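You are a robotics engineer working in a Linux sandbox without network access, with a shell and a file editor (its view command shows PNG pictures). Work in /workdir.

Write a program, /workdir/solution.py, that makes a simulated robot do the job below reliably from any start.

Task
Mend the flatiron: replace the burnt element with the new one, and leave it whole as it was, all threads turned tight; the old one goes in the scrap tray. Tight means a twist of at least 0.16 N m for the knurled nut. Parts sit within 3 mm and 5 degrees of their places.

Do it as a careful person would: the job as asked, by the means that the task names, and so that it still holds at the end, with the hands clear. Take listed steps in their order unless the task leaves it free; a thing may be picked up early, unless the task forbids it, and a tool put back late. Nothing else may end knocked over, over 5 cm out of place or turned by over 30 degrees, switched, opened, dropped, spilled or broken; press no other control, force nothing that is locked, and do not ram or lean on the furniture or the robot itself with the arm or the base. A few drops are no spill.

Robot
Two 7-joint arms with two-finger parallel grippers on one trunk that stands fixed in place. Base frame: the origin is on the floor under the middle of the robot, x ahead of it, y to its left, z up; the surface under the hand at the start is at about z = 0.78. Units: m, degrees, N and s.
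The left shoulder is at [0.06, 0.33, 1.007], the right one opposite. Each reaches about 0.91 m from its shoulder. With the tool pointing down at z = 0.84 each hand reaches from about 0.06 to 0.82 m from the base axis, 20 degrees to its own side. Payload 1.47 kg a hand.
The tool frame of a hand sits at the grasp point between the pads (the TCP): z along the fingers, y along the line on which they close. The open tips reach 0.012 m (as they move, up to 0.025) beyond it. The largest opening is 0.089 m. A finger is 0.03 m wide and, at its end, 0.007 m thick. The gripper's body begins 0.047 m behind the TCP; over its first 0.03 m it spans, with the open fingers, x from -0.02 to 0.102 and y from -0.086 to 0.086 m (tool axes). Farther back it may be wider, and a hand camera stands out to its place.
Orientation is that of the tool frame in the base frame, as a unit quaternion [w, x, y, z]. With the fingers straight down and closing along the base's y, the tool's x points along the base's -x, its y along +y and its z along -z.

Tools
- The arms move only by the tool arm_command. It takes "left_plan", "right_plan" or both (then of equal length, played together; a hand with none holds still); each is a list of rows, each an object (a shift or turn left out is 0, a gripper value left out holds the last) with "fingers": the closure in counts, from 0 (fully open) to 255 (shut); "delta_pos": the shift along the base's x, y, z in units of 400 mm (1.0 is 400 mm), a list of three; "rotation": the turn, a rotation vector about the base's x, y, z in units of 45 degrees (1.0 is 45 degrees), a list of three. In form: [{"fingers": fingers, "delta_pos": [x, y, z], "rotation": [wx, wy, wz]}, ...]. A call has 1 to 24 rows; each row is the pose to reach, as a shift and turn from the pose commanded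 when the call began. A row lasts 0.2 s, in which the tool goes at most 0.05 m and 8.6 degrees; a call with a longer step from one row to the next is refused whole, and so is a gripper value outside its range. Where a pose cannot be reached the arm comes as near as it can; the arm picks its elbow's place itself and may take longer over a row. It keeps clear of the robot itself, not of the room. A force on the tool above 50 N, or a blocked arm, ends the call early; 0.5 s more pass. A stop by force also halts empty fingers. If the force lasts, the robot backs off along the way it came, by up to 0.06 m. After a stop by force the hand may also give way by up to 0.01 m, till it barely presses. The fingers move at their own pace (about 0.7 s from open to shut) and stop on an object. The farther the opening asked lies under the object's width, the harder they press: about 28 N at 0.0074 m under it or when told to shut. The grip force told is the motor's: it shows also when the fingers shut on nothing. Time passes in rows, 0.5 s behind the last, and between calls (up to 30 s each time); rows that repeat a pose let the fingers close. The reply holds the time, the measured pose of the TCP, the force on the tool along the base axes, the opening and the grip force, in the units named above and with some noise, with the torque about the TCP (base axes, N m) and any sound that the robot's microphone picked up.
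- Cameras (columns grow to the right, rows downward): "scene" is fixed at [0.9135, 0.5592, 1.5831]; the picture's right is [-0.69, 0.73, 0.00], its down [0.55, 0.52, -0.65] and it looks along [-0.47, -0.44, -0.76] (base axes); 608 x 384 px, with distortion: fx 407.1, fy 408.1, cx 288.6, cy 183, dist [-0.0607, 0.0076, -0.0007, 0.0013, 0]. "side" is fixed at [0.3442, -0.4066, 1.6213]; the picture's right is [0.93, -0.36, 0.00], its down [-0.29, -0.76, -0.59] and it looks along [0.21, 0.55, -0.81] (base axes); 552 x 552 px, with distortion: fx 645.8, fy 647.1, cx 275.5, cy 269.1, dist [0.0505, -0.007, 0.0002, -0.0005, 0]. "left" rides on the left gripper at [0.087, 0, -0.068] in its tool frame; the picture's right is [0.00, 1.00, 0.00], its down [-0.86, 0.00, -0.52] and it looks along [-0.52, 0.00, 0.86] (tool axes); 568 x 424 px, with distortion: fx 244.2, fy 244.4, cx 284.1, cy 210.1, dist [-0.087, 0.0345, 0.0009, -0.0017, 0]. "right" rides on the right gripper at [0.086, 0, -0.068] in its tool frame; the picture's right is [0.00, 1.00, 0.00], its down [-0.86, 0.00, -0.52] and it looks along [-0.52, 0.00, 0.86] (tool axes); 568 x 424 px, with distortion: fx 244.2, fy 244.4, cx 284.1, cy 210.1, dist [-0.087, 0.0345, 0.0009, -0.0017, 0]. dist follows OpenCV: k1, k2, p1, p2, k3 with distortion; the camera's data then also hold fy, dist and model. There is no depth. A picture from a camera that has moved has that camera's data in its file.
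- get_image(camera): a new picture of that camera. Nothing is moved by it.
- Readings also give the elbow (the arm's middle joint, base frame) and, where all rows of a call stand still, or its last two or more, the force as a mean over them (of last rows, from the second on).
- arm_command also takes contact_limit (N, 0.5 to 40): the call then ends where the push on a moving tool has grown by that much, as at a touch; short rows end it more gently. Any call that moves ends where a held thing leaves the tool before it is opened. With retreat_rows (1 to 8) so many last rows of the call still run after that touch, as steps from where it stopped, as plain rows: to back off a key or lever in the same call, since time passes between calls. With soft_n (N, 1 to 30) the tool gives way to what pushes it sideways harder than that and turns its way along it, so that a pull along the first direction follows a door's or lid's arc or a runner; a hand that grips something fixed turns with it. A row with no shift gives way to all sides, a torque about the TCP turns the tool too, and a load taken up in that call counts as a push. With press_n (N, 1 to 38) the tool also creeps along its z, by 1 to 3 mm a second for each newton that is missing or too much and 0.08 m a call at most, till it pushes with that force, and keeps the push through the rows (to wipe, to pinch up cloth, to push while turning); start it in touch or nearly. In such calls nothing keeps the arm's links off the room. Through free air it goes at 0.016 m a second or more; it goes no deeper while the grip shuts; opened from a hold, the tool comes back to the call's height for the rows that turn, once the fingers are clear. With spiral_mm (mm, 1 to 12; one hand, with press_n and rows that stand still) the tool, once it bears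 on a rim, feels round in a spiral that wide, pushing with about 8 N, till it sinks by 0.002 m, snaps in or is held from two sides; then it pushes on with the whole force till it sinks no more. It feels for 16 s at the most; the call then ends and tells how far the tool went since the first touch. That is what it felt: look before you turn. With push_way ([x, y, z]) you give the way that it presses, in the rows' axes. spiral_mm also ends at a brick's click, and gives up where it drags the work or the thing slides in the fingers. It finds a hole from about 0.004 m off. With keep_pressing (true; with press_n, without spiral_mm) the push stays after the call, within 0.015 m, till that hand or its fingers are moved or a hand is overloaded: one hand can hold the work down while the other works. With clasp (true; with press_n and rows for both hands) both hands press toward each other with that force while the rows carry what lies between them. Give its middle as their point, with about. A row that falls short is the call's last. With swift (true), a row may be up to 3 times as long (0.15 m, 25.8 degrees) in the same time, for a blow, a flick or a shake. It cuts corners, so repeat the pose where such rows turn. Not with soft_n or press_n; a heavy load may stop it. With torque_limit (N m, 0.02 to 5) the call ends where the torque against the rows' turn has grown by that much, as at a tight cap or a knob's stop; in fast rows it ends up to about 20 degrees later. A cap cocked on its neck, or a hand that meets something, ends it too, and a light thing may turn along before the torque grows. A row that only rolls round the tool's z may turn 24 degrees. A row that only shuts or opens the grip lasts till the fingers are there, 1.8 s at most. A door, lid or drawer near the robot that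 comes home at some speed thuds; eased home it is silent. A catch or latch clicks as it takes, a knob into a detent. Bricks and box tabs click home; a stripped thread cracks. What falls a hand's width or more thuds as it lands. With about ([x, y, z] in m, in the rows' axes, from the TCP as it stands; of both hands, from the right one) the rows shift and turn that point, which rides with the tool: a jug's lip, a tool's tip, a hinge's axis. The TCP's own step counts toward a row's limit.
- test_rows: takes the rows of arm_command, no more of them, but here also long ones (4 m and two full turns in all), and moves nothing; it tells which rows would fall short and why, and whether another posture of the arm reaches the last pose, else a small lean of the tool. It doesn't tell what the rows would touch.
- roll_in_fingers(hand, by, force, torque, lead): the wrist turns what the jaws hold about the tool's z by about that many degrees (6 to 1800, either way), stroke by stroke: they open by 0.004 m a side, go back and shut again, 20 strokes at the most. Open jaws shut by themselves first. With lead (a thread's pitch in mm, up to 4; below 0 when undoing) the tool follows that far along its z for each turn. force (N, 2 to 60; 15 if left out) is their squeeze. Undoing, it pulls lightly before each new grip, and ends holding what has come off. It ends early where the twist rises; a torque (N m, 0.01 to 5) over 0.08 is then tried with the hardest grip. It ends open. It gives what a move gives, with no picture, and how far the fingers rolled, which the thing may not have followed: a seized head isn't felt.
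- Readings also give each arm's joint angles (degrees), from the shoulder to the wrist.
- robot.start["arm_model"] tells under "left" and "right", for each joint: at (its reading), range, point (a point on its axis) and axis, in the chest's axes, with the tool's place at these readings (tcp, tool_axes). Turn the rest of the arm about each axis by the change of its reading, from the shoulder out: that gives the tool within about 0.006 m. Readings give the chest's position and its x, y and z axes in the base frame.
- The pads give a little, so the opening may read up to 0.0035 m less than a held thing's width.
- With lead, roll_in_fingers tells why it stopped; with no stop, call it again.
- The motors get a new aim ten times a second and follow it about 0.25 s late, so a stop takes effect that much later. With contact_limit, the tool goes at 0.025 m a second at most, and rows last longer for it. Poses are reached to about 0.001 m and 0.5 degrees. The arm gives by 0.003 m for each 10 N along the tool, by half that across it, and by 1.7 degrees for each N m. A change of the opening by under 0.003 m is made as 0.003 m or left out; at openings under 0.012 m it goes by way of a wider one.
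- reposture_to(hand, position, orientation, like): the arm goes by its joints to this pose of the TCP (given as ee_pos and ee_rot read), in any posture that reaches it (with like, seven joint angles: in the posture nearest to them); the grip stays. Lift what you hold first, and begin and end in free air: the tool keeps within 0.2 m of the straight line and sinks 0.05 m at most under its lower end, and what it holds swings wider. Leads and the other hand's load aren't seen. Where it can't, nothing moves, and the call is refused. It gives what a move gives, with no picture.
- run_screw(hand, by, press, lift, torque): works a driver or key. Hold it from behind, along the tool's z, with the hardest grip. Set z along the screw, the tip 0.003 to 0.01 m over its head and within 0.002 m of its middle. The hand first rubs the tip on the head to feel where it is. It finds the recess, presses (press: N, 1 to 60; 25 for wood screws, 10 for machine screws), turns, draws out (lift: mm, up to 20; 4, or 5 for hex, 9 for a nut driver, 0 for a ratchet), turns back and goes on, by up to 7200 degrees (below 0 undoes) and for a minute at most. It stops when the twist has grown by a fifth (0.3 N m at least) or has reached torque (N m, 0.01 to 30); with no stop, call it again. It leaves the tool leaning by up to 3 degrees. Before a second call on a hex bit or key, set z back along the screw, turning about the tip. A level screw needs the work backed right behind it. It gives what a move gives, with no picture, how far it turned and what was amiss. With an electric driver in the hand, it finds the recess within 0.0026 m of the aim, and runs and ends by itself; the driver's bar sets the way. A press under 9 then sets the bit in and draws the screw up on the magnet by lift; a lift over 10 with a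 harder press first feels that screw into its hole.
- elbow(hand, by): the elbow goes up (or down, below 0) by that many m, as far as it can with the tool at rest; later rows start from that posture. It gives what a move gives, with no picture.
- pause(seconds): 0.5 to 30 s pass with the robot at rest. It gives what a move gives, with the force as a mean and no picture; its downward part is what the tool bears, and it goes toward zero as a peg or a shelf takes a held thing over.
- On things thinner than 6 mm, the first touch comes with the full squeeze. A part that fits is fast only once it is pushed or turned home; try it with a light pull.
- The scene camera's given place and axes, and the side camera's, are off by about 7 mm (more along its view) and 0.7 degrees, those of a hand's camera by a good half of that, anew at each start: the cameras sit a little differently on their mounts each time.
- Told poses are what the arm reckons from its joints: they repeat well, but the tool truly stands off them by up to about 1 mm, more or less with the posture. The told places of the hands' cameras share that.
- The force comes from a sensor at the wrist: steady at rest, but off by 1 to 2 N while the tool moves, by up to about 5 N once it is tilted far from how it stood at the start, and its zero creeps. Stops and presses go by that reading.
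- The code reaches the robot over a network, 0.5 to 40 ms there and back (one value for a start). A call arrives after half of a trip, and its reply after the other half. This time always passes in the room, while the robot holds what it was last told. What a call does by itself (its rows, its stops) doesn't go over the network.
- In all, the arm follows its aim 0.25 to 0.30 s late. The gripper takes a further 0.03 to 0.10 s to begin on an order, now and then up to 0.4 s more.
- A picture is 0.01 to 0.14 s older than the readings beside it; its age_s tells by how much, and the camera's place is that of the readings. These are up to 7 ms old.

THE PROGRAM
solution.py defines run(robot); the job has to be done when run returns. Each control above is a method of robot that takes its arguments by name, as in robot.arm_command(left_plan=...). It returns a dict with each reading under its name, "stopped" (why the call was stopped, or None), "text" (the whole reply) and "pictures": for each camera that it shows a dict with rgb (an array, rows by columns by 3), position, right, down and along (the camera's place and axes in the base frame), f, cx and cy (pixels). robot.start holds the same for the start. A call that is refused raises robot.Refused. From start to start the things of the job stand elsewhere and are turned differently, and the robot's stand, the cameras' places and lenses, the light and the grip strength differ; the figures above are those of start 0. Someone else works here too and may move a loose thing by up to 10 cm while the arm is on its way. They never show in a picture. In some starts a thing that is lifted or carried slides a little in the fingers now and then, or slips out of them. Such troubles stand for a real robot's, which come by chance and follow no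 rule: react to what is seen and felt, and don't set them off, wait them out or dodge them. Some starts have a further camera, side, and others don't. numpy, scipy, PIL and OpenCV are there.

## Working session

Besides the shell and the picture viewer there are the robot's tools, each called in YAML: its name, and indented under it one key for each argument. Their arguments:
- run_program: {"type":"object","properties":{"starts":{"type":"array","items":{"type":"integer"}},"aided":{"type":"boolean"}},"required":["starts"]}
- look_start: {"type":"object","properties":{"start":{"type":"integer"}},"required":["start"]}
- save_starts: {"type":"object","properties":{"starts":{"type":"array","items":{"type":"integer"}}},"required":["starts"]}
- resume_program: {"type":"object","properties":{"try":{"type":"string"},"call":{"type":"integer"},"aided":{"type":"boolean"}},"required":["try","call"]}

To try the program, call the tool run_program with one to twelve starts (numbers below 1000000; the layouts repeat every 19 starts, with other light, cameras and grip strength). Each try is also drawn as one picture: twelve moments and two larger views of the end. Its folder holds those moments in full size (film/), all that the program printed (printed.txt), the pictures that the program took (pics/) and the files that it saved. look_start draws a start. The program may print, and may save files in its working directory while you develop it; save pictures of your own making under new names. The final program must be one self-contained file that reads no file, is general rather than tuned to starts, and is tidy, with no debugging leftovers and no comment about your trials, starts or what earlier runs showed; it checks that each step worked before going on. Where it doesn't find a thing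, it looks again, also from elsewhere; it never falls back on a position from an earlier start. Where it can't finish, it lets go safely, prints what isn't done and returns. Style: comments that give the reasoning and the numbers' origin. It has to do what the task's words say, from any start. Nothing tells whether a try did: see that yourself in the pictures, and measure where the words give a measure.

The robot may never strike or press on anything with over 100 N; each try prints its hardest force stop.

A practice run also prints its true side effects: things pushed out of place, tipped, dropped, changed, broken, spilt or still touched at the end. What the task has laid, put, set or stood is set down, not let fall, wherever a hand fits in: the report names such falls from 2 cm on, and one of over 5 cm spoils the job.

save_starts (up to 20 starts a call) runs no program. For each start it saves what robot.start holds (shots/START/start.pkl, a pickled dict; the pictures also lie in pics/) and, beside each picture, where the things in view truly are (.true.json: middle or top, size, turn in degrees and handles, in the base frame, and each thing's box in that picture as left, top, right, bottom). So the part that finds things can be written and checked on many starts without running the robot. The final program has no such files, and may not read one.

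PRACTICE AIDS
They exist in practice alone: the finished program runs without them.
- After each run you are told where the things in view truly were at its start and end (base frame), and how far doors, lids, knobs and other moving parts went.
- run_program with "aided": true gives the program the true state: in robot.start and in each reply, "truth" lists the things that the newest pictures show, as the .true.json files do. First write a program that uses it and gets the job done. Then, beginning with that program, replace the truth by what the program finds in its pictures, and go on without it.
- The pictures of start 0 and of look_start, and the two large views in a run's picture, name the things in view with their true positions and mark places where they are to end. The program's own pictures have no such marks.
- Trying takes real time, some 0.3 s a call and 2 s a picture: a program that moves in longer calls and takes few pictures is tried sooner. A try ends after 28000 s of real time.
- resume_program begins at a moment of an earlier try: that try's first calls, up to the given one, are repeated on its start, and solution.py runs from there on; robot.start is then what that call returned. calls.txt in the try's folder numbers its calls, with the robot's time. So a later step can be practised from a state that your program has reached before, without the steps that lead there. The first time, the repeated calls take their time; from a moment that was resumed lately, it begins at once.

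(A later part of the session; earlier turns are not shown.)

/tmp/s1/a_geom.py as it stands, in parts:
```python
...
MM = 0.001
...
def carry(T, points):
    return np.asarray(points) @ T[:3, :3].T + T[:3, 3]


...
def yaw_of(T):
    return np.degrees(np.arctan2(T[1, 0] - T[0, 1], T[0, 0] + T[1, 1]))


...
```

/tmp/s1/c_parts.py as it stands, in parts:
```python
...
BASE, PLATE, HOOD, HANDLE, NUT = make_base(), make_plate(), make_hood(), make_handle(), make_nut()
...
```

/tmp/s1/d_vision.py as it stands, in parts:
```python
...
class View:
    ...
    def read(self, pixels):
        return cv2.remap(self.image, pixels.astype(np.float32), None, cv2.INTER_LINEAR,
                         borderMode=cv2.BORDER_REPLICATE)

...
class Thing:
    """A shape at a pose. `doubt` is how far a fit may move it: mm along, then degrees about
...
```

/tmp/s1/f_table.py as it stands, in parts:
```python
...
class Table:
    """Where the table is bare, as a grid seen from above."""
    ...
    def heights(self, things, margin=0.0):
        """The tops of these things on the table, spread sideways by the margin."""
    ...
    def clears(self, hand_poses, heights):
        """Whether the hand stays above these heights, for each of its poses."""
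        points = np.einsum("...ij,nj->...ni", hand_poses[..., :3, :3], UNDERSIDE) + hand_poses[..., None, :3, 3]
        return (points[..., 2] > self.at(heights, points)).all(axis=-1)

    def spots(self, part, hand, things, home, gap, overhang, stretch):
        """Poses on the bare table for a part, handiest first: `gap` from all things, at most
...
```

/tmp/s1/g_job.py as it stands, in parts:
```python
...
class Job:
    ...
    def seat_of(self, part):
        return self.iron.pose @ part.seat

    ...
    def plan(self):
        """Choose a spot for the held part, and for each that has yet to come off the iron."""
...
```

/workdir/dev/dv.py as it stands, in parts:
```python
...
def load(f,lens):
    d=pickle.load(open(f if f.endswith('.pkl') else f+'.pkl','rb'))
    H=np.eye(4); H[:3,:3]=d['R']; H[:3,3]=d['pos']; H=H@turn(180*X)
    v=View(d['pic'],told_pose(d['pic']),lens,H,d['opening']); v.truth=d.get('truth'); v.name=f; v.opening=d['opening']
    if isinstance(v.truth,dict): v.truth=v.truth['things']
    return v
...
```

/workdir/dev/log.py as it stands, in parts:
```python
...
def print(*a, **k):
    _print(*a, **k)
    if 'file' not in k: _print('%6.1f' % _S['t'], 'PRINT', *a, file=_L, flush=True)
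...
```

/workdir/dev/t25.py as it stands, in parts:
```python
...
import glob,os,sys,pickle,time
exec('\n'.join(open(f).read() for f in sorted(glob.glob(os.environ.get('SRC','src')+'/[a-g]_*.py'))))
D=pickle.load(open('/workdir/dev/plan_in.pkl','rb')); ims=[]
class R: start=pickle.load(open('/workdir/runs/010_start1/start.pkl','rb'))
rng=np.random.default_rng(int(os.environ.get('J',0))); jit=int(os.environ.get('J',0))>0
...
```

```bash
cd /workdir && cat > dev/t26.py <<'P'
# what other orders / passes would give
import glob,os,sys,pickle,time,itertools
exec('\n'.join(open(f).read() for f in sorted(glob.glob(os.environ.get('SRC','src')+'/[a-g]_*.py'))))
D=pickle.load(open('/workdir/dev/plan_in.pkl','rb'))
class R: start=pickle.load(open('/workdir/runs/010_start1/start.pkl','rb'))
for L in [int(a) for a in sys.argv[1:]]:
    d=D[L]; j=Job(R); tb=j.table=Table.__new__(Table); vars(tb).update(d['tb'])
    for k in('mat','tray','new','iron'): getattr(j,k).pose=d[k]
    for p in j.stack: p.pose=j.seat_of(p)
    A=[]; tb.plan=lambda *a:(A.extend(a),[np.eye(4)]*5)[1]; j.plan(); parts,hand,things,home,needed=A
    for gap,overhang,stretch in ((10,0,0),(8,15,0),(8,15,1),(6,30,1)):
      for order in ([0,1,2,3,4],[2,0,1,3,4],[2,3,0,1,4],[3,2,0,1,4],[3,4,2,0,1]):
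        placed,reserved=[],list(needed)
        for part in [parts[k] for k in order]:
            steady=part.shape in (HOOD,PLATE)
            options=tb.spots(part,hand,[*things,*placed],home,gap*MM,(overhang if steady else -8)*MM,stretch)
            for pose in options[::len(options)//150+1]:
                t=Thing(part.shape,pose)
                if tb.clears(np.array(reserved),tb.heights([t],8*MM)).all(): placed.append(t); reserved.append(pose@part.grip); break
            else: break
        if len(placed)==5:
            P=[placed[order.index(k)] for k in range(5)]
            print('L%d'%L,(gap,overhang,stretch),order,[int(1000*min(c[:,0].min()-tb.front,tb.left-c[:,1].max())) for p in P for c in [carry(p.pose,p.shape.corners)]],'hyaw %d'%yaw_of(P[2].pose),flush=True)
P
(SRC=/tmp/s1 python3 dev/t26.py 1 5 6 8 > /tmp/o1.txt &  SRC=/tmp/s1 python3 dev/t26.py 10 13 15 2 > /tmp/o2.txt; wait); cat /tmp/o1.txt /tmp/o2.txt
```

```text
L1 (10, 0, 0) [0, 1, 2, 3, 4] [2, 9, 34, 212, 84] hyaw -80
L1 (8, 15, 0) [0, 1, 2, 3, 4] [-10, 10, 27, 212, 84] hyaw -80
L1 (8, 15, 0) [2, 0, 1, 3, 4] [-14, 10, 72, 212, 62] hyaw -80
L1 (8, 15, 0) [2, 3, 0, 1, 4] [-14, -7, 72, 92, 212] hyaw -80
L1 (8, 15, 0) [3, 2, 0, 1, 4] [-14, -7, 72, 92, 212] hyaw -80
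L1 (8, 15, 0) [3, 4, 2, 0, 1] [-14, -7, 49, 92, 84] hyaw -80
L1 (8, 15, 1) [0, 1, 2, 3, 4] [-10, 10, 27, 212, 84] hyaw -80
L1 (8, 15, 1) [2, 0, 1, 3, 4] [-14, 10, 72, 212, 62] hyaw -80
L1 (8, 15, 1) [2, 3, 0, 1, 4] [-14, -7, 72, 92, 212] hyaw -80
L1 (8, 15, 1) [3, 2, 0, 1, 4] [-14, -7, 72, 92, 212] hyaw -80
L1 (8, 15, 1) [3, 4, 2, 0, 1] [-14, -7, 42, 92, 84] hyaw -80
L1 (6, 30, 1) [0, 1, 2, 3, 4] [-10, 10, 27, 212, 84] hyaw -80
L1 (6, 30, 1) [2, 0, 1, 3, 4] [-12, 6, 72, 212, 39] hyaw -80
L1 (6, 30, 1) [2, 3, 0, 1, 4] [-14, -7, 72, 92, 212] hyaw -80
L1 (6, 30, 1) [3, 2, 0, 1, 4] [-14, -7, 72, 92, 212] hyaw -80
L1 (6, 30, 1) [3, 4, 2, 0, 1] [-14, -24, 42, 92, 84] hyaw -80
L5 (10, 0, 0) [0, 1, 2, 3, 4] [17, 1, 180, 107, 54] hyaw -59
L5 (10, 0, 0) [2, 0, 1, 3, 4] [17, 1, 180, 107, 54] hyaw -59
L5 (8, 15, 0) [0, 1, 2, 3, 4] [17, 1, 180, 107, 54] hyaw -59
L5 (8, 15, 0) [2, 0, 1, 3, 4] [17, 1, 180, 107, 54] hyaw -59
L5 (8, 15, 0) [2, 3, 0, 1, 4] [-12, 1, 180, 92, 107] hyaw -59
L5 (8, 15, 0) [3, 2, 0, 1, 4] [-12, 1, 180, 92, 107] hyaw -59
L5 (8, 15, 0) [3, 4, 2, 0, 1] [-12, 1, 72, 92, 204] hyaw -170
L5 (8, 15, 1) [0, 1, 2, 3, 4] [17, 1, 180, 174, 144] hyaw -59
L5 (8, 15, 1) [2, 0, 1, 3, 4] [17, 1, 180, 174, 144] hyaw -59
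L5 (8, 15, 1) [2, 3, 0, 1, 4] [-8, 17, 180, 92, 107] hyaw -59
L5 (8, 15, 1) [3, 2, 0, 1, 4] [-8, 17, 180, 92, 107] hyaw -59
L5 (8, 15, 1) [3, 4, 2, 0, 1] [-8, 17, 123, 92, 204] hyaw -149
L5 (6, 30, 1) [0, 1, 2, 3, 4] [17, 9, 180, 174, 144] hyaw -59
L5 (6, 30, 1) [2, 0, 1, 3, 4] [17, 9, 180, 174, 144] hyaw -59
L5 (6, 30, 1) [2, 3, 0, 1, 4] [-20, -11, 180, 92, 107] hyaw -59
L5 (6, 30, 1) [3, 2, 0, 1, 4] [-20, -11, 180, 92, 107] hyaw -59
L5 (6, 30, 1) [3, 4, 2, 0, 1] [-20, -5, 123, 92, 204] hyaw -149
L6 (8, 15, 0) [0, 1, 2, 3, 4] [0, -14, 13, 142, 82] hyaw -100
L6 (8, 15, 0) [2, 0, 1, 3, 4] [-1, -14, 67, 14, 14] hyaw -90
L6 (8, 15, 1) [0, 1, 2, 3, 4] [0, -10, 87, 29, 14] hyaw 10
L6 (8, 15, 1) [2, 0, 1, 3, 4] [0, -10, 87, 29, 14] hyaw 10
L6 (8, 15, 1) [2, 3, 0, 1, 4] [0, -14, 87, 74, 29] hyaw 10
L6 (6, 30, 1) [0, 1, 2, 3, 4] [7, -6, 87, 29, 14] hyaw 10
L6 (6, 30, 1) [2, 0, 1, 3, 4] [7, -6, 87, 29, 14] hyaw 10
L6 (6, 30, 1) [2, 3, 0, 1, 4] [7, -17, 87, 74, 29] hyaw 10
L6 (6, 30, 1) [3, 2, 0, 1, 4] [-26, 0, 59, 157, 97] hyaw -90
L6 (6, 30, 1) [3, 4, 2, 0, 1] [-26, -1, 58, 157, 74] hyaw -100
L8 (8, 15, 0) [0, 1, 2, 3, 4] [17, -11, 120, 39, 47] hyaw 0
L8 (8, 15, 0) [2, 0, 1, 3, 4] [9, -11, 120, 39, 47] hyaw 0
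L8 (8, 15, 1) [0, 1, 2, 3, 4] [17, -11, 249, 212, 204] hyaw 90
L8 (8, 15, 1) [2, 0, 1, 3, 4] [17, -11, 249, 212, 204] hyaw 90
L8 (8, 15, 1) [2, 3, 0, 1, 4] [17, -11, 249, 212, 204] hyaw 90
L8 (8, 15, 1) [3, 2, 0, 1, 4] [17, -11, 249, 212, 204] hyaw 90
L8 (6, 30, 1) [0, 1, 2, 3, 4] [17, -11, 249, 212, 204] hyaw 90
L8 (6, 30, 1) [2, 0, 1, 3, 4] [17, -11, 249, 212, 204] hyaw 90
L8 (6, 30, 1) [2, 3, 0, 1, 4] [17, -11, 249, 212, 204] hyaw 90
L8 (6, 30, 1) [3, 2, 0, 1, 4] [17, -11, 249, 212, 204] hyaw 90
L8 (6, 30, 1) [3, 4, 2, 0, 1] [-16, 9, 249, 212, 114] hyaw 90
L10 (6, 30, 1) [0, 1, 2, 3, 4] [-26, -17, 80, 34, 14] hyaw 0
L10 (6, 30, 1) [2, 0, 1, 3, 4] [-26, -17, 80, 34, 14] hyaw 0
L13 (8, 15, 0) [0, 1, 2, 3, 4] [-3, -1, 33, 214, 109] hyaw -100
L13 (8, 15, 1) [0, 1, 2, 3, 4] [-3, -1, 244, 214, 109] hyaw -90
L13 (8, 15, 1) [2, 0, 1, 3, 4] [-3, -1, 244, 214, 109] hyaw -90
L13 (8, 15, 1) [2, 3, 0, 1, 4] [-3, -1, 244, 214, 109] hyaw -90
L13 (8, 15, 1) [3, 2, 0, 1, 4] [-3, -1, 244, 214, 109] hyaw -90
L13 (6, 30, 1) [0, 1, 2, 3, 4] [-13, 20, 244, 214, 109] hyaw -90
L13 (6, 30, 1) [2, 0, 1, 3, 4] [-13, 20, 244, 214, 109] hyaw -90
L13 (6, 30, 1) [2, 3, 0, 1, 4] [-13, 20, 244, 214, 109] hyaw -90
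L13 (6, 30, 1) [3, 2, 0, 1, 4] [-13, 20, 244, 214, 109] hyaw -90
L13 (6, 30, 1) [3, 4, 2, 0, 1] [-21, 13, 49, 214, 237] hyaw -90
L15 (8, 15, 1) [0, 1, 2, 3, 4] [4, -5, 14, 214, 214] hyaw -80
L15 (8, 15, 1) [2, 0, 1, 3, 4] [4, -10, 148, 42, 27] hyaw -50
L15 (6, 30, 1) [0, 1, 2, 3, 4] [-3, -5, 14, 214, 214] hyaw -80
L15 (6, 30, 1) [2, 0, 1, 3, 4] [4, -10, 148, 42, 27] hyaw -50
L15 (6, 30, 1) [2, 3, 0, 1, 4] [-21, -29, 148, 94, 42] hyaw -50
L2 (10, 0, 0) [0, 1, 2, 3, 4] [8, 13, 62, 132, 109] hyaw -10
L2 (10, 0, 0) [2, 0, 1, 3, 4] [12, 11, 87, 192, 139] hyaw -90
L2 (10, 0, 0) [2, 3, 0, 1, 4] [12, 4, 87, 94, 192] hyaw -90
L2 (8, 15, 0) [0, 1, 2, 3, 4] [8, 17, 62, 132, 72] hyaw -10
L2 (8, 15, 0) [2, 0, 1, 3, 4] [-2, 11, 87, 132, 192] hyaw -90
L2 (8, 15, 0) [2, 3, 0, 1, 4] [-2, 11, 87, 94, 132] hyaw -90
L2 (8, 15, 0) [3, 2, 0, 1, 4] [3, 4, 57, 87, 132] hyaw -90
L2 (8, 15, 1) [0, 1, 2, 3, 4] [8, 17, 170, 154, 87] hyaw -120
L2 (8, 15, 1) [2, 0, 1, 3, 4] [-2, 11, 87, 214, 154] hyaw -90
L2 (8, 15, 1) [2, 3, 0, 1, 4] [-2, 11, 87, 94, 214] hyaw -90
L2 (8, 15, 1) [3, 2, 0, 1, 4] [3, 13, 97, 87, 214] hyaw 180
L2 (8, 15, 1) [3, 4, 2, 0, 1] [-10, -10, 104, 87, 94] hyaw 180
L2 (6, 30, 1) [0, 1, 2, 3, 4] [16, 17, 170, 154, 72] hyaw -120
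L2 (6, 30, 1) [2, 0, 1, 3, 4] [-2, 11, 87, 214, 154] hyaw -90
L2 (6, 30, 1) [2, 3, 0, 1, 4] [-2, -1, 87, 94, 214] hyaw -90
L2 (6, 30, 1) [3, 2, 0, 1, 4] [-10, 13, 97, 87, 214] hyaw 180
L2 (6, 30, 1) [3, 4, 2, 0, 1] [-10, -17, 104, 87, 94] hyaw 180
```

View /workdir/v/a.png

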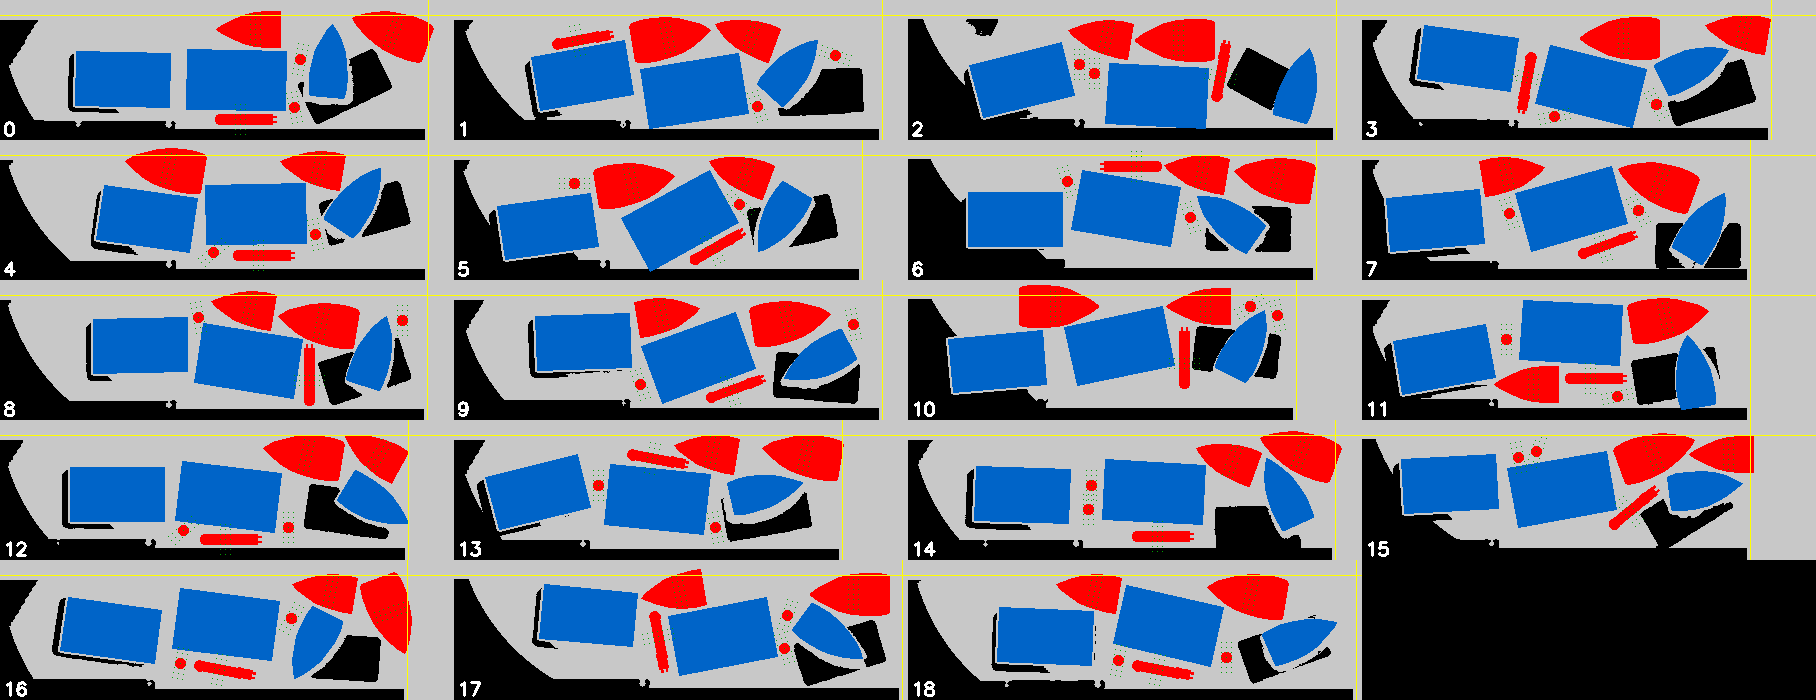

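```bash
cd /workdir && cat dev/x_drop.py; echo ------; cat dev/x_n.py; echo ------; cat dev/log.py; echo -----; cat dev/slips.py
```

```text
# ======== fault injection: drop parts on purpose to exercise the recovery ========
_R = {'rng': None, 'n': {}, 'plan': {}}
_pick0, _lift0 = Job.pick, Job.lift
def _let_go(job, rows=()):
    h = job.hand; h.empty = -np.inf
    try: h.play([(o, STILL, h.counts(GAPE)) for o in rows] or [(STILL, STILL, h.counts(GAPE))] * 2)
    except Slipped: pass
    raise Slipped('INJECTED')
def _put_down(job, part, pose, pitch=0, roll=0, above=0.01):
    h = job.hand
    _lift0(job, part.carry_height); t = pose @ part.usual
    t = h.nearest(t @ shift(0, 0, -0.02) @ turn(roll * X) @ turn(pitch * Y) @ shift(0, 0, 0.02))
    job.travel(at_height(t, part.carry_height)); h.slide(stepped(t, above * Z), touch=4); _let_go(job)
def scenario(job, part, kind):
    rng, h, I = _R['rng'], job.hand, job.iron.pose
    _log('SCENARIO', kind, part.shape.name); _print('SCENARIO', kind, part.shape.name)
    if kind == 'real':
        room = part.carry_height - h.aim[2, 3]; path = min(0.008 + rng.exponential(0.04), 0.2); _log('path %.3f room %.3f' % (path, room))
        if path < room: _lift0(job, h.aim[2, 3] + path); _let_go(job, [0.003 * Z, 0.006 * Z, 0.01 * Z])
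        _lift0(job, part.carry_height)
        other = job.scrap_pose() if part is job.burnt else part.spot if norm((h.aim - I)[:2, 3]) < 0.09 and part.spot is not None else job.seat_of(part)
        w = unit((other @ part.usual - h.aim)[:3, 3] * [1, 1, 0]); h.steer(h.nearest(stepped(h.aim, w * (path - room)))); w *= 0.01; _let_go(job, [w, 2 * w, 3 * w])
    if kind == 'lift':
        room = part.carry_height - h.aim[2, 3]; up = rng.uniform(0.015, max(room, 0.02))
        _lift0(job, h.aim[2, 3] + up); _let_go(job, [0.005 * Z, 0.01 * Z, 0.015 * Z])
    if kind == 'carry':
        _lift0(job, part.carry_height)
        other = job.scrap_pose() if part is job.burnt else part.spot if norm((h.aim - I)[:2, 3]) < 0.09 and part.spot is not None else job.seat_of(part)
        d = (other @ part.usual - h.aim)[:3, 3] * [1, 1, 0]; f = rng.uniform(0.1, 0.9)
        t = stepped(h.aim, d * f) @ turn(rng.uniform(-1, 1) * (20 if part.shape is NUT else 4) * Y)
        h.steer(h.nearest(t)); w = unit(d) * 0.015; _let_go(job, [w, 2 * w, 3 * w])
    side = np.sign(carry(inv(I), h.shoulder)[1]); out = lambda p: flat(*p, h.bearing(p))
    if kind == 'heel': _put_down(job, part, I @ flat(-0.106, rng.uniform(-.02, .02), 0, 180), 10, 0, 0.02)
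    if kind == 'side': _put_down(job, part, I @ flat(rng.uniform(-.05, .0), side * 0.069, 0, side * 90 + (0 if abs(h.roll_at(I @ flat(0, side * .069, 0, side * 90))) < 160 else 25 * side)), 0, 0, 0.025)
    if kind == 'hood': _put_down(job, part, I @ flat(rng.uniform(-.035, -.025), side * 0.034, 0.034, -side * 90), -35, 0, 0.012)
    if kind == 'rim': _put_down(job, part, out(part.spot[:3, 3]) @ turn(rng.uniform(-40, 40) * Z), -68, 0, 0.03)
    if kind == 'topple': _put_down(job, part, part.spot, 0, rng.choice([-28, 28]), 0.012)
    if kind == 'tray': _put_down(job, part, out(carry(job.tray.pose, [rng.uniform(-.08, .08), rng.uniform(-.04, .04), .004])), 0, 0, 0.03)
def pick(self, part):
    if _R['rng'] is None:
        _R['rng'] = np.random.default_rng(int(self.robot.start['pictures']['left']['rgb'].sum())); _R['plan'] = make_plan(self, _R['rng'])
    todo = _R['plan'].get((part, self.burnt in self.stack or part is self.burnt))
    if todo:
        def lift(job, height):
            Job.lift = _lift0
            if part.grip is not part.usual or (todo[0] in ('heel', 'side', 'hood', 'rim', 'topple', 'tray') and False): return _lift0(job, height)
            scenario(job, part, todo.pop(0))
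        Job.lift = lift
    try: _pick0(self, part)
    finally: Job.lift = _lift0
Job.pick = pick
------
# nuts only
_steps0 = Job.steps
Job.steps = lambda self: [s for s in _steps0(self) if 'nut' in s[0] or 'finding' in s[0]]
------


# ======== development logging (not part of the final program) ========
import pickle, time, traceback
np.set_printoptions(suppress=True, precision=2, linewidth=220)
_L = open('log.txt', 'w'); _S = {'t': 0, 'n': 0, 'truth': [], 'd': 0, 'job': None}
def _log(*a): print('%6.1f' % _S['t'], '  ' * _S['d'], *a, file=_L, flush=True)
def _ps(T):
    e = Rotation.from_matrix(T[:3, :3]).as_euler('ZYX', degrees=True)
    return '(%.1f %.1f %.1f | %.1f %.1f %.1f)' % (*(T[:3, 3] * 1000), *e)
_print = print
def print(*a, **k):
    _print(*a, **k)
    if 'file' not in k: _print('%6.1f' % _S['t'], 'PRINT', *a, file=_L, flush=True)
_note = Hand.note
def note(self, r):
    _S['t'] = r['time_s']; self.reply = r
    if r.get('truth') is not None: _S['truth'] = r['truth']['things'] if isinstance(r['truth'], dict) else r['truth']
    aim = getattr(self, 'aim', np.eye(4))
    try: return _note(self, r)
    finally:
        s = self.side
        if not r.get('pictures') or s not in r['pictures']:
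            _log('  .', _ps(self.pose), 'lag', ((self.pose - aim)[:3, 3] * 1000).round(1), 'F', np.array(r[s + '_force']), 'tz', self.twist, 'op %.1f' % (self.opening * 1000), r[s + '_grasp_force'],
                 'q', np.array(r[s + '_joint angles']).round().astype(int)[[0, 2, 6]], (self.stopped or '')[:110].replace('(left hand)', ''),
                 *[l for l in r.get('text', '').split('\n') if 'sound' in l or 'heard' in l or 'short' in l])
Hand.note = note
_look = Hand.look
def look(self):
    robot, before, got = self.robot, self.pose, []
    class Spy:
        pause = staticmethod(robot.pause)
        def get_image(_, **k): got.append(robot.get_image(**k)); return got[0]
    self.robot = Spy(); v = _look(self); self.robot = robot; r = got[0]; _S['n'] += 1; v.n = _S['n']
    if r.get('truth') is not None: _S['truth'] = r['truth']['things'] if isinstance(r['truth'], dict) else r['truth']
    pic = dict(r['pictures'][self.side]); pic['rgb'] = cv2.imencode('.png', pic['rgb'])[1]
    j = _S['job']
    pickle.dump({'pic': pic, 'hand': v.hand, 'told': v.told, 'opening': self.opening, 'truth': _S['truth'], 'lens': self.lens.error, 't': _S['t'],
                 'iron': j.iron.pose, 'stack': [(p.shape.name, p.seat.copy()) for p in j.stack], 'aside': [(p.shape.name, p.pose) for p in j.aside],
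                 'held': j.held and (j.held.shape.name, j.hold)}, open('v%03d.pkl' % v.n, 'wb'))
    _log('look', v.n); return v
Hand.look = look
_NAMES = {'iron': ('flatiron base', 9.5, 59), 'hood': ('chrome hood', 9.5, 20), 'handle': ('red flatiron handle', -9.5, 35), 'nut': ('knurled nut', 0, 6),
          'pressure plate': ('plate', 17.5, 10), 'new element': ('new element', 8.5, 8), 'burnt element': ('burnt', 8.5, 8), 'scrap tray': ('scrap tray', 0, 11), 'mat': ('mat', 0, 2)}
def _err(t):
    n, x, z = _NAMES[t.shape.name]; c = carry(t.pose, [x * MM, 0, z * MM])
    T = sorted([u for u in _S['truth'] if n in u['name'] and 'centre' in u], key=lambda u: norm(c - u['centre']))
    return 'ERR %s yaw %.1f tilt %s' % (((c - T[0]['centre']) * 1000).round(1), wrap(yaw_of(t.pose) - T[0]['yaw']), T[0].get('tilt')) if T else ''
_best = best_fit
def best_fit(shape, guesses, doubt, views, others=(), reach=4 * MM, *a):
    t = _best(shape, guesses, doubt, views, others, reach, *a)
    _log('FIT', t.shape.name, [v.n for v in views], 'g%d score %.2f tone %.2f seen %d' % (len(guesses), t.score, t.tone(views, others), t.seen), _ps(t.pose), _err(t)); return t
def _wrap(name, after=None):
    f = getattr(Job, name)
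    def g(self, *a, **k):
        _S['job'] = self
        _log(name.upper(), *[x.shape.name for x in a[:1] if isinstance(x, Thing)]); _S['d'] += 1; c = time.process_time()
        try:
            r = f(self, *a, **k)
            if after: _log('=>', after(self, r), 'cpu %.1f' % (time.process_time() - c))
            return r
        finally: _S['d'] -= 1
    setattr(Job, name, g)
for _n in 'hunt find grasp release pick park mount transfer unscrew fasten withdraw'.split(): _wrap(_n)
_wrap('calibrate', lambda j, r: 'lens %s iron %s %.2f %.2f %s' % (_ps(j.hand.lens.error), _ps(j.iron.pose), j.iron.score, j.mat.score, _err(j.iron)))
_wrap('measure_hold', lambda j, r: 'hold - nominal ' + _ps(j.held.grip @ j.hold))
_wrap('plan', lambda j, r: 'front %.3f left %.3f ' % (j.table.front, j.table.left) + ' '.join(_ps(p.spot) for p in j.nuts + j.covers))
_cg = Job.choose_grip
def choose_grip(self, part):
    g = _cg(self, part); k = int(np.argmin([np.abs(x - g).max() for x in part.grips_as_it_lies()])) or -(g is not part.usual)
    if k: _log('GRIP', k, _ps(g), '->', _ps(part.pose @ g))
    return g
Job.choose_grip = choose_grip
for _n in 'screw_on tighten draw_in lay'.split(): _wrap(_n, lambda j, r: r)
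_run = run
def run(robot):
    try: _run(robot)
    except Exception: _log(traceback.format_exc()); _print(traceback.format_exc()[-300:])
    _print('end t', _S['t'], 'pictures', _S['n'])
-----
import re,glob,sys,numpy as np
for f in sorted(glob.glob('runs/0[12]*/log.txt')):
    L=open(f).read().split('\n'); g=None; npick=0
    for i,l in enumerate(L):
        if 'PICK' in l: npick+=1
        m=re.search(r'^ *([\d.]+) +\. \((\S+) (\S+) (\S+) \|.* op (\S+) (\S+)',l)
        if 'GRASP' in l: g=None; want=1; path=0
        if m:
            t,p=float(m[1]),np.array(list(map(float,m.group(2,3,4))))
            if g is None and float(m[6])>10: g=(t,p); last=p; path=0
            if g is not None: path+=np.linalg.norm(p-last); last=p
        if 'PRINT' in l and 'slipped' in l and g:
            print(f[5:-8],re.sub(' +',' ',l)[:30],'pick#',npick,'dt %.1f'%(t-g[0]),'dz %.0f dxy %.0f path %.0f'%(p[2]-g[1][2],np.linalg.norm((p-g[1])[:2]),path))
```

```bash
cd /workdir && grep -h "DROP" runs/02[1258]_*/log.txt | grep -i handle | cut -c1-200 | head -30; for r in 035_start2045 031_start2019 023_start1000; do echo == $r; grep -n -i -B4 -A2 "left the tool" runs/$r/calls.txt | cut -c1-220 | tail -30; done
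```

```text
== 035_start2045
== 031_start2019
== 023_start1000
```

```bash
cd /workdir && for f in $(grep -l "SCENARIO.*handle" runs/02*/log.txt); do s=${f#*start}; s=${s%/*}; echo "== $f L$((s%19))"; grep -A60 "SCENARIO.*handle" $f | grep -E "SCENARIO|path|FIT handle|GRIP|PRINT" | cut -c1-190 | head -7; tail -2 ${f%log.txt}printed.txt | head -1 | cut -c1-80; done
```

```text
== runs/021_start1/log.txt L1
 809.3      SCENARIO lift handle
 813.7 PRINT handle: INJECTED
 826.0      FIT handle [59, 60, 61] g22 score 0.33 tone 0.48 seen 772 (621.6 -39.7 790.1 | 100.5 2.8 -91.5) ERR [151.9  68.6 776.7] yaw -176.6 tilt 90
 855.5      FIT handle [59, 60, 61, 62, 63] g23 score 0.31 tone 0.60 seen 1226 (628.5 -82.0 794.1 | -78.9 0.0 92.1) ERR [155.3  44.6 779.8] yaw 1.1 tilt 90
 890.0      GRIP 12 (50.0 16.7 32.5 | -90.0 -60.0 -0.0) -> (605.6 -137.4 809.5 | -168.9 32.1 -0.0)
 895.8      FIT handle [65] g1 score 0.00 tone 0.28 seen 274 (628.2 -82.3 794.3 | -78.8 0.0 92.0) ERR [155.1  44.2 780. ] yaw 1.2 tilt 90
 895.8      FIT handle [65] g4 score 0.16 tone 0.68 seen 250 (560.5 -125.9 782.0 | 108.0 -0.0 0.0) ERR [126.4 -10.9 804. ] yaw -172.0 tilt 90
Stopped: the handle could not be put in its place. Not done: fitting the handle,
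== runs/021_start14/log.txt L14
 304.0      SCENARIO lift handle
 307.3 PRINT handle: INJECTED
 320.5        FIT handle [16] g1 score 0.68 tone 0.43 seen 214 (465.3 194.8 923.0 | -89.9 0.2 0.1) ERR [0.2 0.2 1. ] yaw 0.1 tilt 0
 336.2      FIT handle [17] g1 score 0.67 tone 0.42 seen 230 (465.5 194.9 780.5 | -89.9 0.1 -0.0) ERR [0.5 0.3 0.5] yaw 0.1 tilt 0
 336.2      FIT handle [17] g1 score 0.67 tone 0.44 seen 230 (465.5 194.9 780.0 | -89.9 0.0 0.0) ERR [0.5 0.4 0. ] yaw 0.1 tilt 0
Stopped: the new element could not be put in its place. Not done: fitting the ne
== runs/021_start200/log.txt L10
 361.4      SCENARIO lift handle
 364.0 PRINT handle: INJECTED
 378.1        FIT handle [20] g1 score 0.53 tone 0.60 seen 194 (725.2 271.4 924.0 | -0.2 -0.1 -0.2) ERR [0.7 0.6 1. ] yaw -0.2 tilt 0
 394.4      FIT handle [21] g1 score 0.64 tone 0.77 seen 231 (742.8 269.5 780.5 | -0.0 0.0 -0.1) ERR [0.3 0.6 0.5] yaw -0.0 tilt 0
 394.4      FIT handle [21] g1 score 0.64 tone 0.78 seen 230 (742.8 269.6 780.0 | -0.0 0.0 0.0) ERR [0.3 0.6 0. ] yaw -0.0 tilt 0
 394.4  SCENARIO moved iron 0.023
 415.3      SCENARIO lift hood
Stopped: the nut could not be put in its place. Not done: screwing a nut on.
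== runs/021_start203/log.txt L13
 372.9      SCENARIO carry handle
 380.2 PRINT handle: INJECTED
 390.8      FIT handle [19, 20, 21] g22 score 0.54 tone 0.69 seen 756 (568.9 89.9 818.1 | -97.2 -0.4 0.3) ERR [-0.  -0.4  0.1] yaw -0.2 tilt 0
 417.3      FIT handle [22] g1 score 0.51 tone 0.45 seen 225 (568.9 89.5 818.3 | -97.3 -0.2 0.3) ERR [-0.  -0.9  0.3] yaw -0.3 tilt 0
 431.5        FIT handle [23] g1 score 0.63 tone 0.37 seen 210 (471.9 30.0 922.6 | -100.0 0.1 -0.2) ERR [-0.3 -0.7  0.6] yaw 0.0 tilt 0
 447.6      FIT handle [24] g1 score 0.59 tone 0.55 seen 229 (473.4 29.1 780.4 | -100.1 -0.1 0.2) ERR [-0.  -0.5  0.4] yaw -0.1 tilt 0
 447.6      FIT handle [24] g1 score 0.59 tone 0.55 seen 230 (473.3 29.3 780.0 | -100.1 0.0 0.0) ERR [-0.1 -0.4  0. ] yaw -0.1 tilt 0
Stopped: the hood could not be put in its place. Not done: taking off the hood, 
== runs/021_start8/log.txt L8
 769.0      SCENARIO lift handle
 773.5 PRINT handle: INJECTED
 785.5      FIT handle [56, 57, 58] g23 score 0.65 tone 0.74 seen 768 (525.2 167.0 779.3 | -99.2 -0.1 -0.1) ERR [-0.2  0.5 -0.8] yaw -0.2 tilt 0
 785.5      FIT handle [56, 57, 58] g1 score 0.65 tone 0.73 seen 768 (525.3 167.1 780.0 | -99.2 0.0 0.0) ERR [-0.2  0.5  0. ] yaw -0.2 tilt 0
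 816.5      FIT handle [60] g1 score 0.61 tone 0.56 seen 229 (525.1 166.6 779.9 | -99.2 -0.0 -0.0) ERR [-0.4  0.  -0.1] yaw -0.2 tilt 0
 816.5      FIT handle [60] g1 score 0.61 tone 0.55 seen 229 (525.1 166.6 780.0 | -99.2 0.0 0.0) ERR [-0.4  0.   0. ] yaw -0.2 tilt 0
 830.9        FIT handle [61] g1 score 0.50 tone 0.32 seen 213 (641.8 209.5 920.6 | -98.7 -1.3 0.2) ERR [ 0.2 -0.4  1.4] yaw 0.3 tilt 1
The flatiron is mended, and the burnt element is in the scrap tray.
== runs/022_start386/log.txt L6
 331.3      SCENARIO real handle
 331.3      path 0.073 room 0.104
 336.1 PRINT handle: INJECTED
 348.9        FIT handle [20] g1 score 0.74 tone 0.49 seen 189 (615.1 165.4 922.2 | -99.7 0.1 -0.0) ERR [-0.3 -0.3  0.2] yaw 0.3 tilt 0
 363.3      FIT handle [21] g1 score 0.70 tone 0.58 seen 230 (615.4 165.0 780.4 | -100.0 -0.0 0.1) ERR [0.  0.4 0.4] yaw -0.0 tilt 0
 363.3      FIT handle [21] g1 score 0.69 tone 0.57 seen 230 (615.3 165.2 780.0 | -100.0 0.0 0.0) ERR [-0.   0.6  0. ] yaw -0.0 tilt 0
The flatiron is mended, and the burnt element is in the scrap tray.
== runs/022_start387/log.txt L7
 293.4      SCENARIO real handle
 293.4      path 0.136 room 0.104
 300.6 PRINT handle: INJECTED
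 311.6      FIT handle [16, 17, 18] g21 score 0.64 tone 0.36 seen 784 (632.9 129.0 818.6 | -73.6 -0.0 -0.4) ERR [-0.6  0.2  0.6] yaw 0.4 tilt 0
 328.5      FIT handle [19] g1 score 0.62 tone 0.50 seen 227 (633.6 128.8 818.8 | -73.6 -0.1 -0.2) ERR [0.  0.  0.8] yaw 0.4 tilt 0
 341.8        FIT handle [20] g1 score 0.65 tone 0.39 seen 212 (705.0 179.8 922.0 | -70.3 0.2 -0.1) ERR [-0.1 -0.4  1. ] yaw -0.3 tilt 0
 356.6      FIT handle [21] g1 score 0.64 tone 0.70 seen 230 (705.0 180.4 780.3 | -69.7 -0.0 0.1) ERR [-0.4  0.3  0.3] yaw 0.3 tilt 0
The flatiron is mended, and the burnt element is in the scrap tray.
== runs/022_start391/log.txt L11
 723.6      SCENARIO real handle
 723.6      path 0.042 room 0.142
 727.9 PRINT handle: INJECTED
 740.3      FIT handle [54, 55, 56] g23 score 0.66 tone 0.64 seen 761 (584.6 -60.8 779.6 | -168.6 -0.1 -0.1) ERR [ 0.  -0.9 -0.4] yaw 0.4 tilt 0
 740.3      FIT handle [54, 55, 56] g1 score 0.66 tone 0.65 seen 760 (584.7 -60.8 780.0 | -168.6 0.0 0.0) ERR [-0. -1.  0.] yaw 0.4 tilt 0
 764.4      FIT handle [58] g1 score 0.65 tone 0.82 seen 231 (584.8 -60.7 780.1 | -168.7 -0.1 -0.2) ERR [ 0.2 -0.9  0. ] yaw 0.3 tilt 0
 764.4      FIT handle [58] g1 score 0.65 tone 0.82 seen 232 (584.9 -60.9 780.0 | -168.7 0.0 0.0) ERR [ 0.2 -1.   0. ] yaw 0.3 tilt 0
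Stopped: the nut could not be put in its place. Not done: screwing a nut on, scr
== runs/025_start1026/log.txt L0
 636.9      SCENARIO real handle
 636.9      path 0.028 room 0.142
 640.0 PRINT handle: INJECTED
 654.1      FIT handle [46, 47, 48] g23 score 0.69 tone 0.62 seen 766 (435.3 29.9 779.5 | -90.2 0.0 0.0) ERR [-0.7  0.3 -0.5] yaw -0.2 tilt 0
 654.1      FIT handle [46, 47, 48] g1 score 0.69 tone 0.62 seen 766 (435.3 29.8 780.0 | -90.2 0.0 0.0) ERR [-0.7  0.3  0. ] yaw -0.2 tilt 0
 692.0        FIT handle [50] g1 score 0.51 tone 0.34 seen 211 (538.7 180.5 922.6 | -91.4 0.1 0.5) ERR [-0.4 -0.   0.6] yaw -0.4 tilt 1
 697.0        FIT handle [51] g1 score 0.53 tone 0.34 seen 211 (538.1 181.2 896.9 | -91.4 -0.1 0.0) ERR [ 0.4 -0.2  0.9] yaw -0.4 tilt 0
The flatiron is mended, and the burnt element is in the scrap tray.
== runs/025_start1029/log.txt L3
 281.9      SCENARIO real handle
 281.9      path 0.022 room 0.104
 284.8 PRINT handle: INJECTED
 299.2        FIT handle [16] g1 score 0.67 tone 0.47 seen 213 (608.9 -8.0 923.1 | -10.2 0.2 0.2) ERR [-0.4 -0.4  1.2] yaw -0.2 tilt 0
 314.3      FIT handle [17] g1 score 0.80 tone 0.58 seen 229 (607.4 -6.9 780.3 | -10.3 0.0 0.2) ERR [-0.9  0.7  0.4] yaw -0.3 tilt 0
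 314.3      FIT handle [17] g1 score 0.79 tone 0.58 seen 229 (607.3 -7.1 780.0 | -10.2 0.0 0.0) ERR [-1.   0.6  0. ] yaw -0.2 tilt 0
 327.6      SCENARIO real hood
The flatiron is mended, and the burnt element is in the scrap tray.
== runs/025_start1033/log.txt L7
 798.7      SCENARIO real handle
 798.7      path 0.018 room 0.142
 801.4 PRINT handle: INJECTED
 816.2      FIT handle [57, 58, 59] g23 score 0.76 tone 0.50 seen 780 (705.1 187.1 780.0 | -69.3 0.0 0.1) 
 816.2      FIT handle [57, 58, 59] g1 score 0.76 tone 0.50 seen 791 (705.0 187.0 780.0 | -69.3 0.0 0.0) 
 851.4        FIT handle [61] g1 score 0.67 tone 0.37 seen 212 (609.6 110.0 917.7 | -74.1 -2.6 -0.0) 
 856.7        FIT handle [62] g1 score 0.68 tone 0.28 seen 212 (608.9 111.9 895.8 | -74.0 0.2 -0.1) 
The flatiron is mended, and the burnt element is in the scrap tray.
== runs/025_start1035/log.txt L9
 287.7      SCENARIO real handle
 287.7      path 0.011 room 0.104
 290.2 PRINT handle: INJECTED
 308.3        FIT handle [16] g1 score 0.67 tone 0.20 seen 220 (652.1 308.8 918.9 | 109.9 -0.4 0.2) ERR [-0.4  0.7  0.8] yaw -0.1 tilt 1
 323.7      FIT handle [17] g1 score 0.76 tone 0.16 seen 229 (653.4 307.3 780.2 | 109.9 0.1 -0.2) ERR [0.5 0.4 0.2] yaw -0.1 tilt 0
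 323.7      FIT handle [17] g1 score 0.75 tone 0.16 seen 228 (653.2 307.3 780.0 | 109.9 0.0 0.0) ERR [0.4 0.3 0. ] yaw -0.1 tilt 0
 662.1      SCENARIO real handle
The flatiron is mended, and the burnt element is in the scrap tray.
== runs/025_start1036/log.txt L10
 832.3      SCENARIO real handle
 832.3      path 0.067 room 0.142
 836.7 PRINT handle: INJECTED
 851.5      FIT handle [57, 58, 59] g23 score 0.63 tone 0.59 seen 778 (748.9 271.8 779.5 | 0.1 0.1 0.4) ERR [ 0.5  0.5 -0.5] yaw 0.1 tilt 0
 851.5      FIT handle [57, 58, 59] g1 score 0.63 tone 0.60 seen 777 (748.9 271.4 780.0 | 0.0 0.0 0.0) ERR [0.4 0.4 0. ] yaw 0.0 tilt 0
 893.0        FIT handle [61] g1 score 0.57 tone 0.33 seen 216 (681.8 127.6 922.8 | -77.7 -0.1 0.1) ERR [-0.3 -0.1  0.8] yaw 0.3 tilt 0
 898.0        FIT handle [62] g1 score 0.58 tone 0.26 seen 216 (681.1 127.0 896.8 | -77.7 -0.0 -0.1) ERR [0.1 0.3 0.8] yaw 0.3 tilt 0
The flatiron is mended, and the burnt element is in the scrap tray.
```

```bash
cd /workdir && wc -l runs/035_start2045/calls.txt; head -5 runs/035_start2045/calls.txt | cut -c1-300; grep -n -i "stop\|thud\|left the\|slip" runs/035_start2045/calls.txt | cut -c1-260 | sed -n 1,60p; ls runs/035_start2045/pics | tail -5; ls runs/035_start2045/film
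```

```text
609 runs/035_start2045/calls.txt
1 2.7 s arm_command
2 4.3 s arm_command
3 10.8 s reposture_to
4 11.8 s pause
5 11.8 s get_image
643_left.png
646_left.json
646_left.png
651_left.json
651_left.png
00_0s.png
01_95s.png
02_127s.png
03_188s.png
04_238s.png
05_343s.png
06_426s.png
07_583s.png
08_729s.png
09_1059s.png
10_1279s.png
11_1441s.png
```

```bash
cd /workdir && awk '{printf "%s:%s:%s ", $1,$2,substr($4,1,5)} NR%12==0{print ""}' runs/035_start2045/calls.txt | sed -n 28,46p; ls runs/035_start2045/pics/*.png | wc -l; cat dev/sheet.py; python3 dev/sheet.py 035_start2045 62 77 4
```

```text
325:692.4:arm_c 326:693.5:pause 327:693.5:get_i 328:695.4:arm_c 329:697.5:repos 330:699.4:arm_c 331:704.0:arm_c 332:705.5:arm_c 333:706.9:arm_c 334:709.0:arm_c 335:710.3:arm_c 336:712.7:arm_c 
337:713.7:pause 338:713.7:get_i 339:716.5:arm_c 340:718.3:arm_c 341:719.3:pause 342:719.3:get_i 343:723.8:arm_c 344:725.4:arm_c 345:726.5:arm_c 346:727.7:arm_c 347:729.0:arm_c 348:730.0:arm_c 
349:731.0:pause 350:731.0:get_i 351:732.2:arm_c 352:733.3:pause 353:733.3:get_i 354:734.6:arm_c 355:735.9:repos 356:737.0:arm_c 357:738.0:pause 358:738.0:get_i 359:739.7:arm_c 360:744.4:arm_c 
361:745.7:arm_c 362:747.9:arm_c 363:748.9:arm_c 364:750.2:arm_c 365:752.2:repos 366:753.2:pause 367:753.2:get_i 368:756.3:repos 369:757.3:pause 370:757.3:get_i 371:760.4:repos 372:761.4:pause 
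373:761.4:get_i 374:780.5:repos 375:781.5:pause 376:781.6:get_i 377:788.4:repos 378:789.4:pause 379:789.4:get_i 380:822.0:repos 381:823.1:arm_c 382:824.2:pause 383:824.2:get_i 384:825.8:arm_c 
385:827.2:repos 386:828.3:arm_c 387:833.7:arm_c 388:835.5:arm_c 389:836.4:arm_c 390:837.8:arm_c 391:838.7:arm_c 392:840.1:repos 393:841.1:pause 394:841.1:get_i 395:844.2:repos 396:845.2:pause 
397:845.2:get_i 398:848.3:repos 399:849.3:pause 400:849.3:get_i 401:871.9:repos 402:872.9:pause 403:872.9:get_i 404:879.7:repos 405:880.7:pause 406:880.7:get_i 407:912.8:repos 408:913.9:arm_c 
409:914.9:pause 410:914.9:get_i 411:916.5:arm_c 412:918.1:repos 413:919.2:arm_c 414:924.5:arm_c 415:926.3:arm_c 416:927.2:arm_c 417:928.6:arm_c 418:929.5:arm_c 419:931.0:repos 420:932.0:pause 
421:932.1:get_i 422:935.2:repos 423:936.2:pause 424:936.2:get_i 425:939.2:repos 426:940.3:pause 427:940.3:get_i 428:947.2:repos 429:948.2:pause 430:948.2:get_i 431:950.5:repos 432:951.5:pause 
433:951.5:get_i 434:983.8:repos 435:985.0:arm_c 436:986.0:pause 437:986.0:get_i 438:988.0:arm_c 439:991.0:repos 440:992.1:arm_c 441:996.7:arm_c 442:998.2:arm_c 443:999.0:arm_c 444:999.9:arm_c 
445:1001.2:arm_c 446:1002.1:arm_c 447:1006.3:repos 448:1007.3:pause 449:1007.3:get_i 450:1010.4:repos 451:1011.4:pause 452:1011.4:get_i 453:1014.5:repos 454:1015.5:pause 455:1015.5:get_i 456:1017.6:repos 
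457:1018.6:pause 458:1018.7:get_i 459:1025.4:repos 460:1026.5:pause 461:1026.5:get_i 462:1059.1:repos 463:1060.2:arm_c 464:1061.2:pause 465:1061.3:get_i 466:1062.6:arm_c 467:1066.3:repos 468:1067.4:arm_c 
469:1072.7:arm_c 470:1073.9:arm_c 471:1075.3:arm_c 472:1077.0:arm_c 473:1078.1:arm_c 474:1081.7:repos 475:1082.7:pause 476:1082.7:get_i 477:1085.8:repos 478:1086.8:pause 479:1086.8:get_i 480:1089.9:repos 
481:1090.9:pause 482:1090.9:get_i 483:1093.2:repos 484:1094.2:pause 485:1094.2:get_i 486:1101.0:repos 487:1102.0:pause 488:1102.0:get_i 489:1134.1:repos 490:1135.2:arm_c 491:1136.2:pause 492:1136.2:get_i 
493:1137.7:arm_c 494:1139.3:repos 495:1140.5:arm_c 496:1145.8:arm_c 497:1147.3:arm_c 498:1148.2:arm_c 499:1149.5:arm_c 500:1150.6:arm_c 501:1152.3:repos 502:1153.3:pause 503:1153.3:get_i 504:1156.4:repos 
505:1157.4:pause 506:1157.5:get_i 507:1160.5:repos 508:1161.5:pause 509:1161.5:get_i 510:1168.4:repos 511:1169.4:pause 512:1169.4:get_i 513:1171.7:repos 514:1172.8:pause 515:1172.8:get_i 516:1204.2:repos 
517:1206.2:arm_c 518:1207.2:pause 519:1207.2:get_i 520:1208.5:arm_c 521:1211.4:repos 522:1212.6:arm_c 523:1217.9:arm_c 524:1218.8:arm_c 525:1219.8:arm_c 526:1221.4:arm_c 527:1222.5:arm_c 528:1226.6:repos 
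529:1227.6:pause 530:1227.7:get_i 531:1230.7:repos 532:1231.7:pause 533:1231.8:get_i 534:1234.8:repos 535:1235.8:pause 536:1235.8:get_i 537:1238.0:repos 538:1239.0:pause 539:1239.0:get_i 540:1245.8:repos 
541:1246.8:pause 542:1246.8:get_i 543:1279.4:repos 544:1280.6:arm_c 545:1281.6:pause 546:1281.6:get_i 547:1282.9:arm_c 548:1284.6:repos 549:1285.7:arm_c 550:1291.2:arm_c 551:1292.8:arm_c 552:1293.7:arm_c 
112
import cv2,numpy as np,glob,sys
run,a,b=sys.argv[1],int(sys.argv[2]),int(sys.argv[3]); cols=int(sys.argv[4]) if len(sys.argv)>4 else 6; sc=3/cols
F=[f for f in sorted(glob.glob('/workdir/runs/%s/pics/*_left.png'%run)) if a<=int(f.split('/')[-1][:3])<=b]
ims=[]
for f in F:
    im=cv2.resize(cv2.imread(f),None,fx=sc,fy=sc,interpolation=cv2.INTER_AREA); cv2.putText(im,f.split('/')[-1][:3],(3,16),0,.55,(0,0,255),2); ims.append(im)
while len(ims)%cols: ims.append(ims[0]*0)
cv2.imwrite('/workdir/v/s.png',np.vstack([np.hstack(ims[i:i+cols]) for i in range(0,len(ims),cols)]))
```

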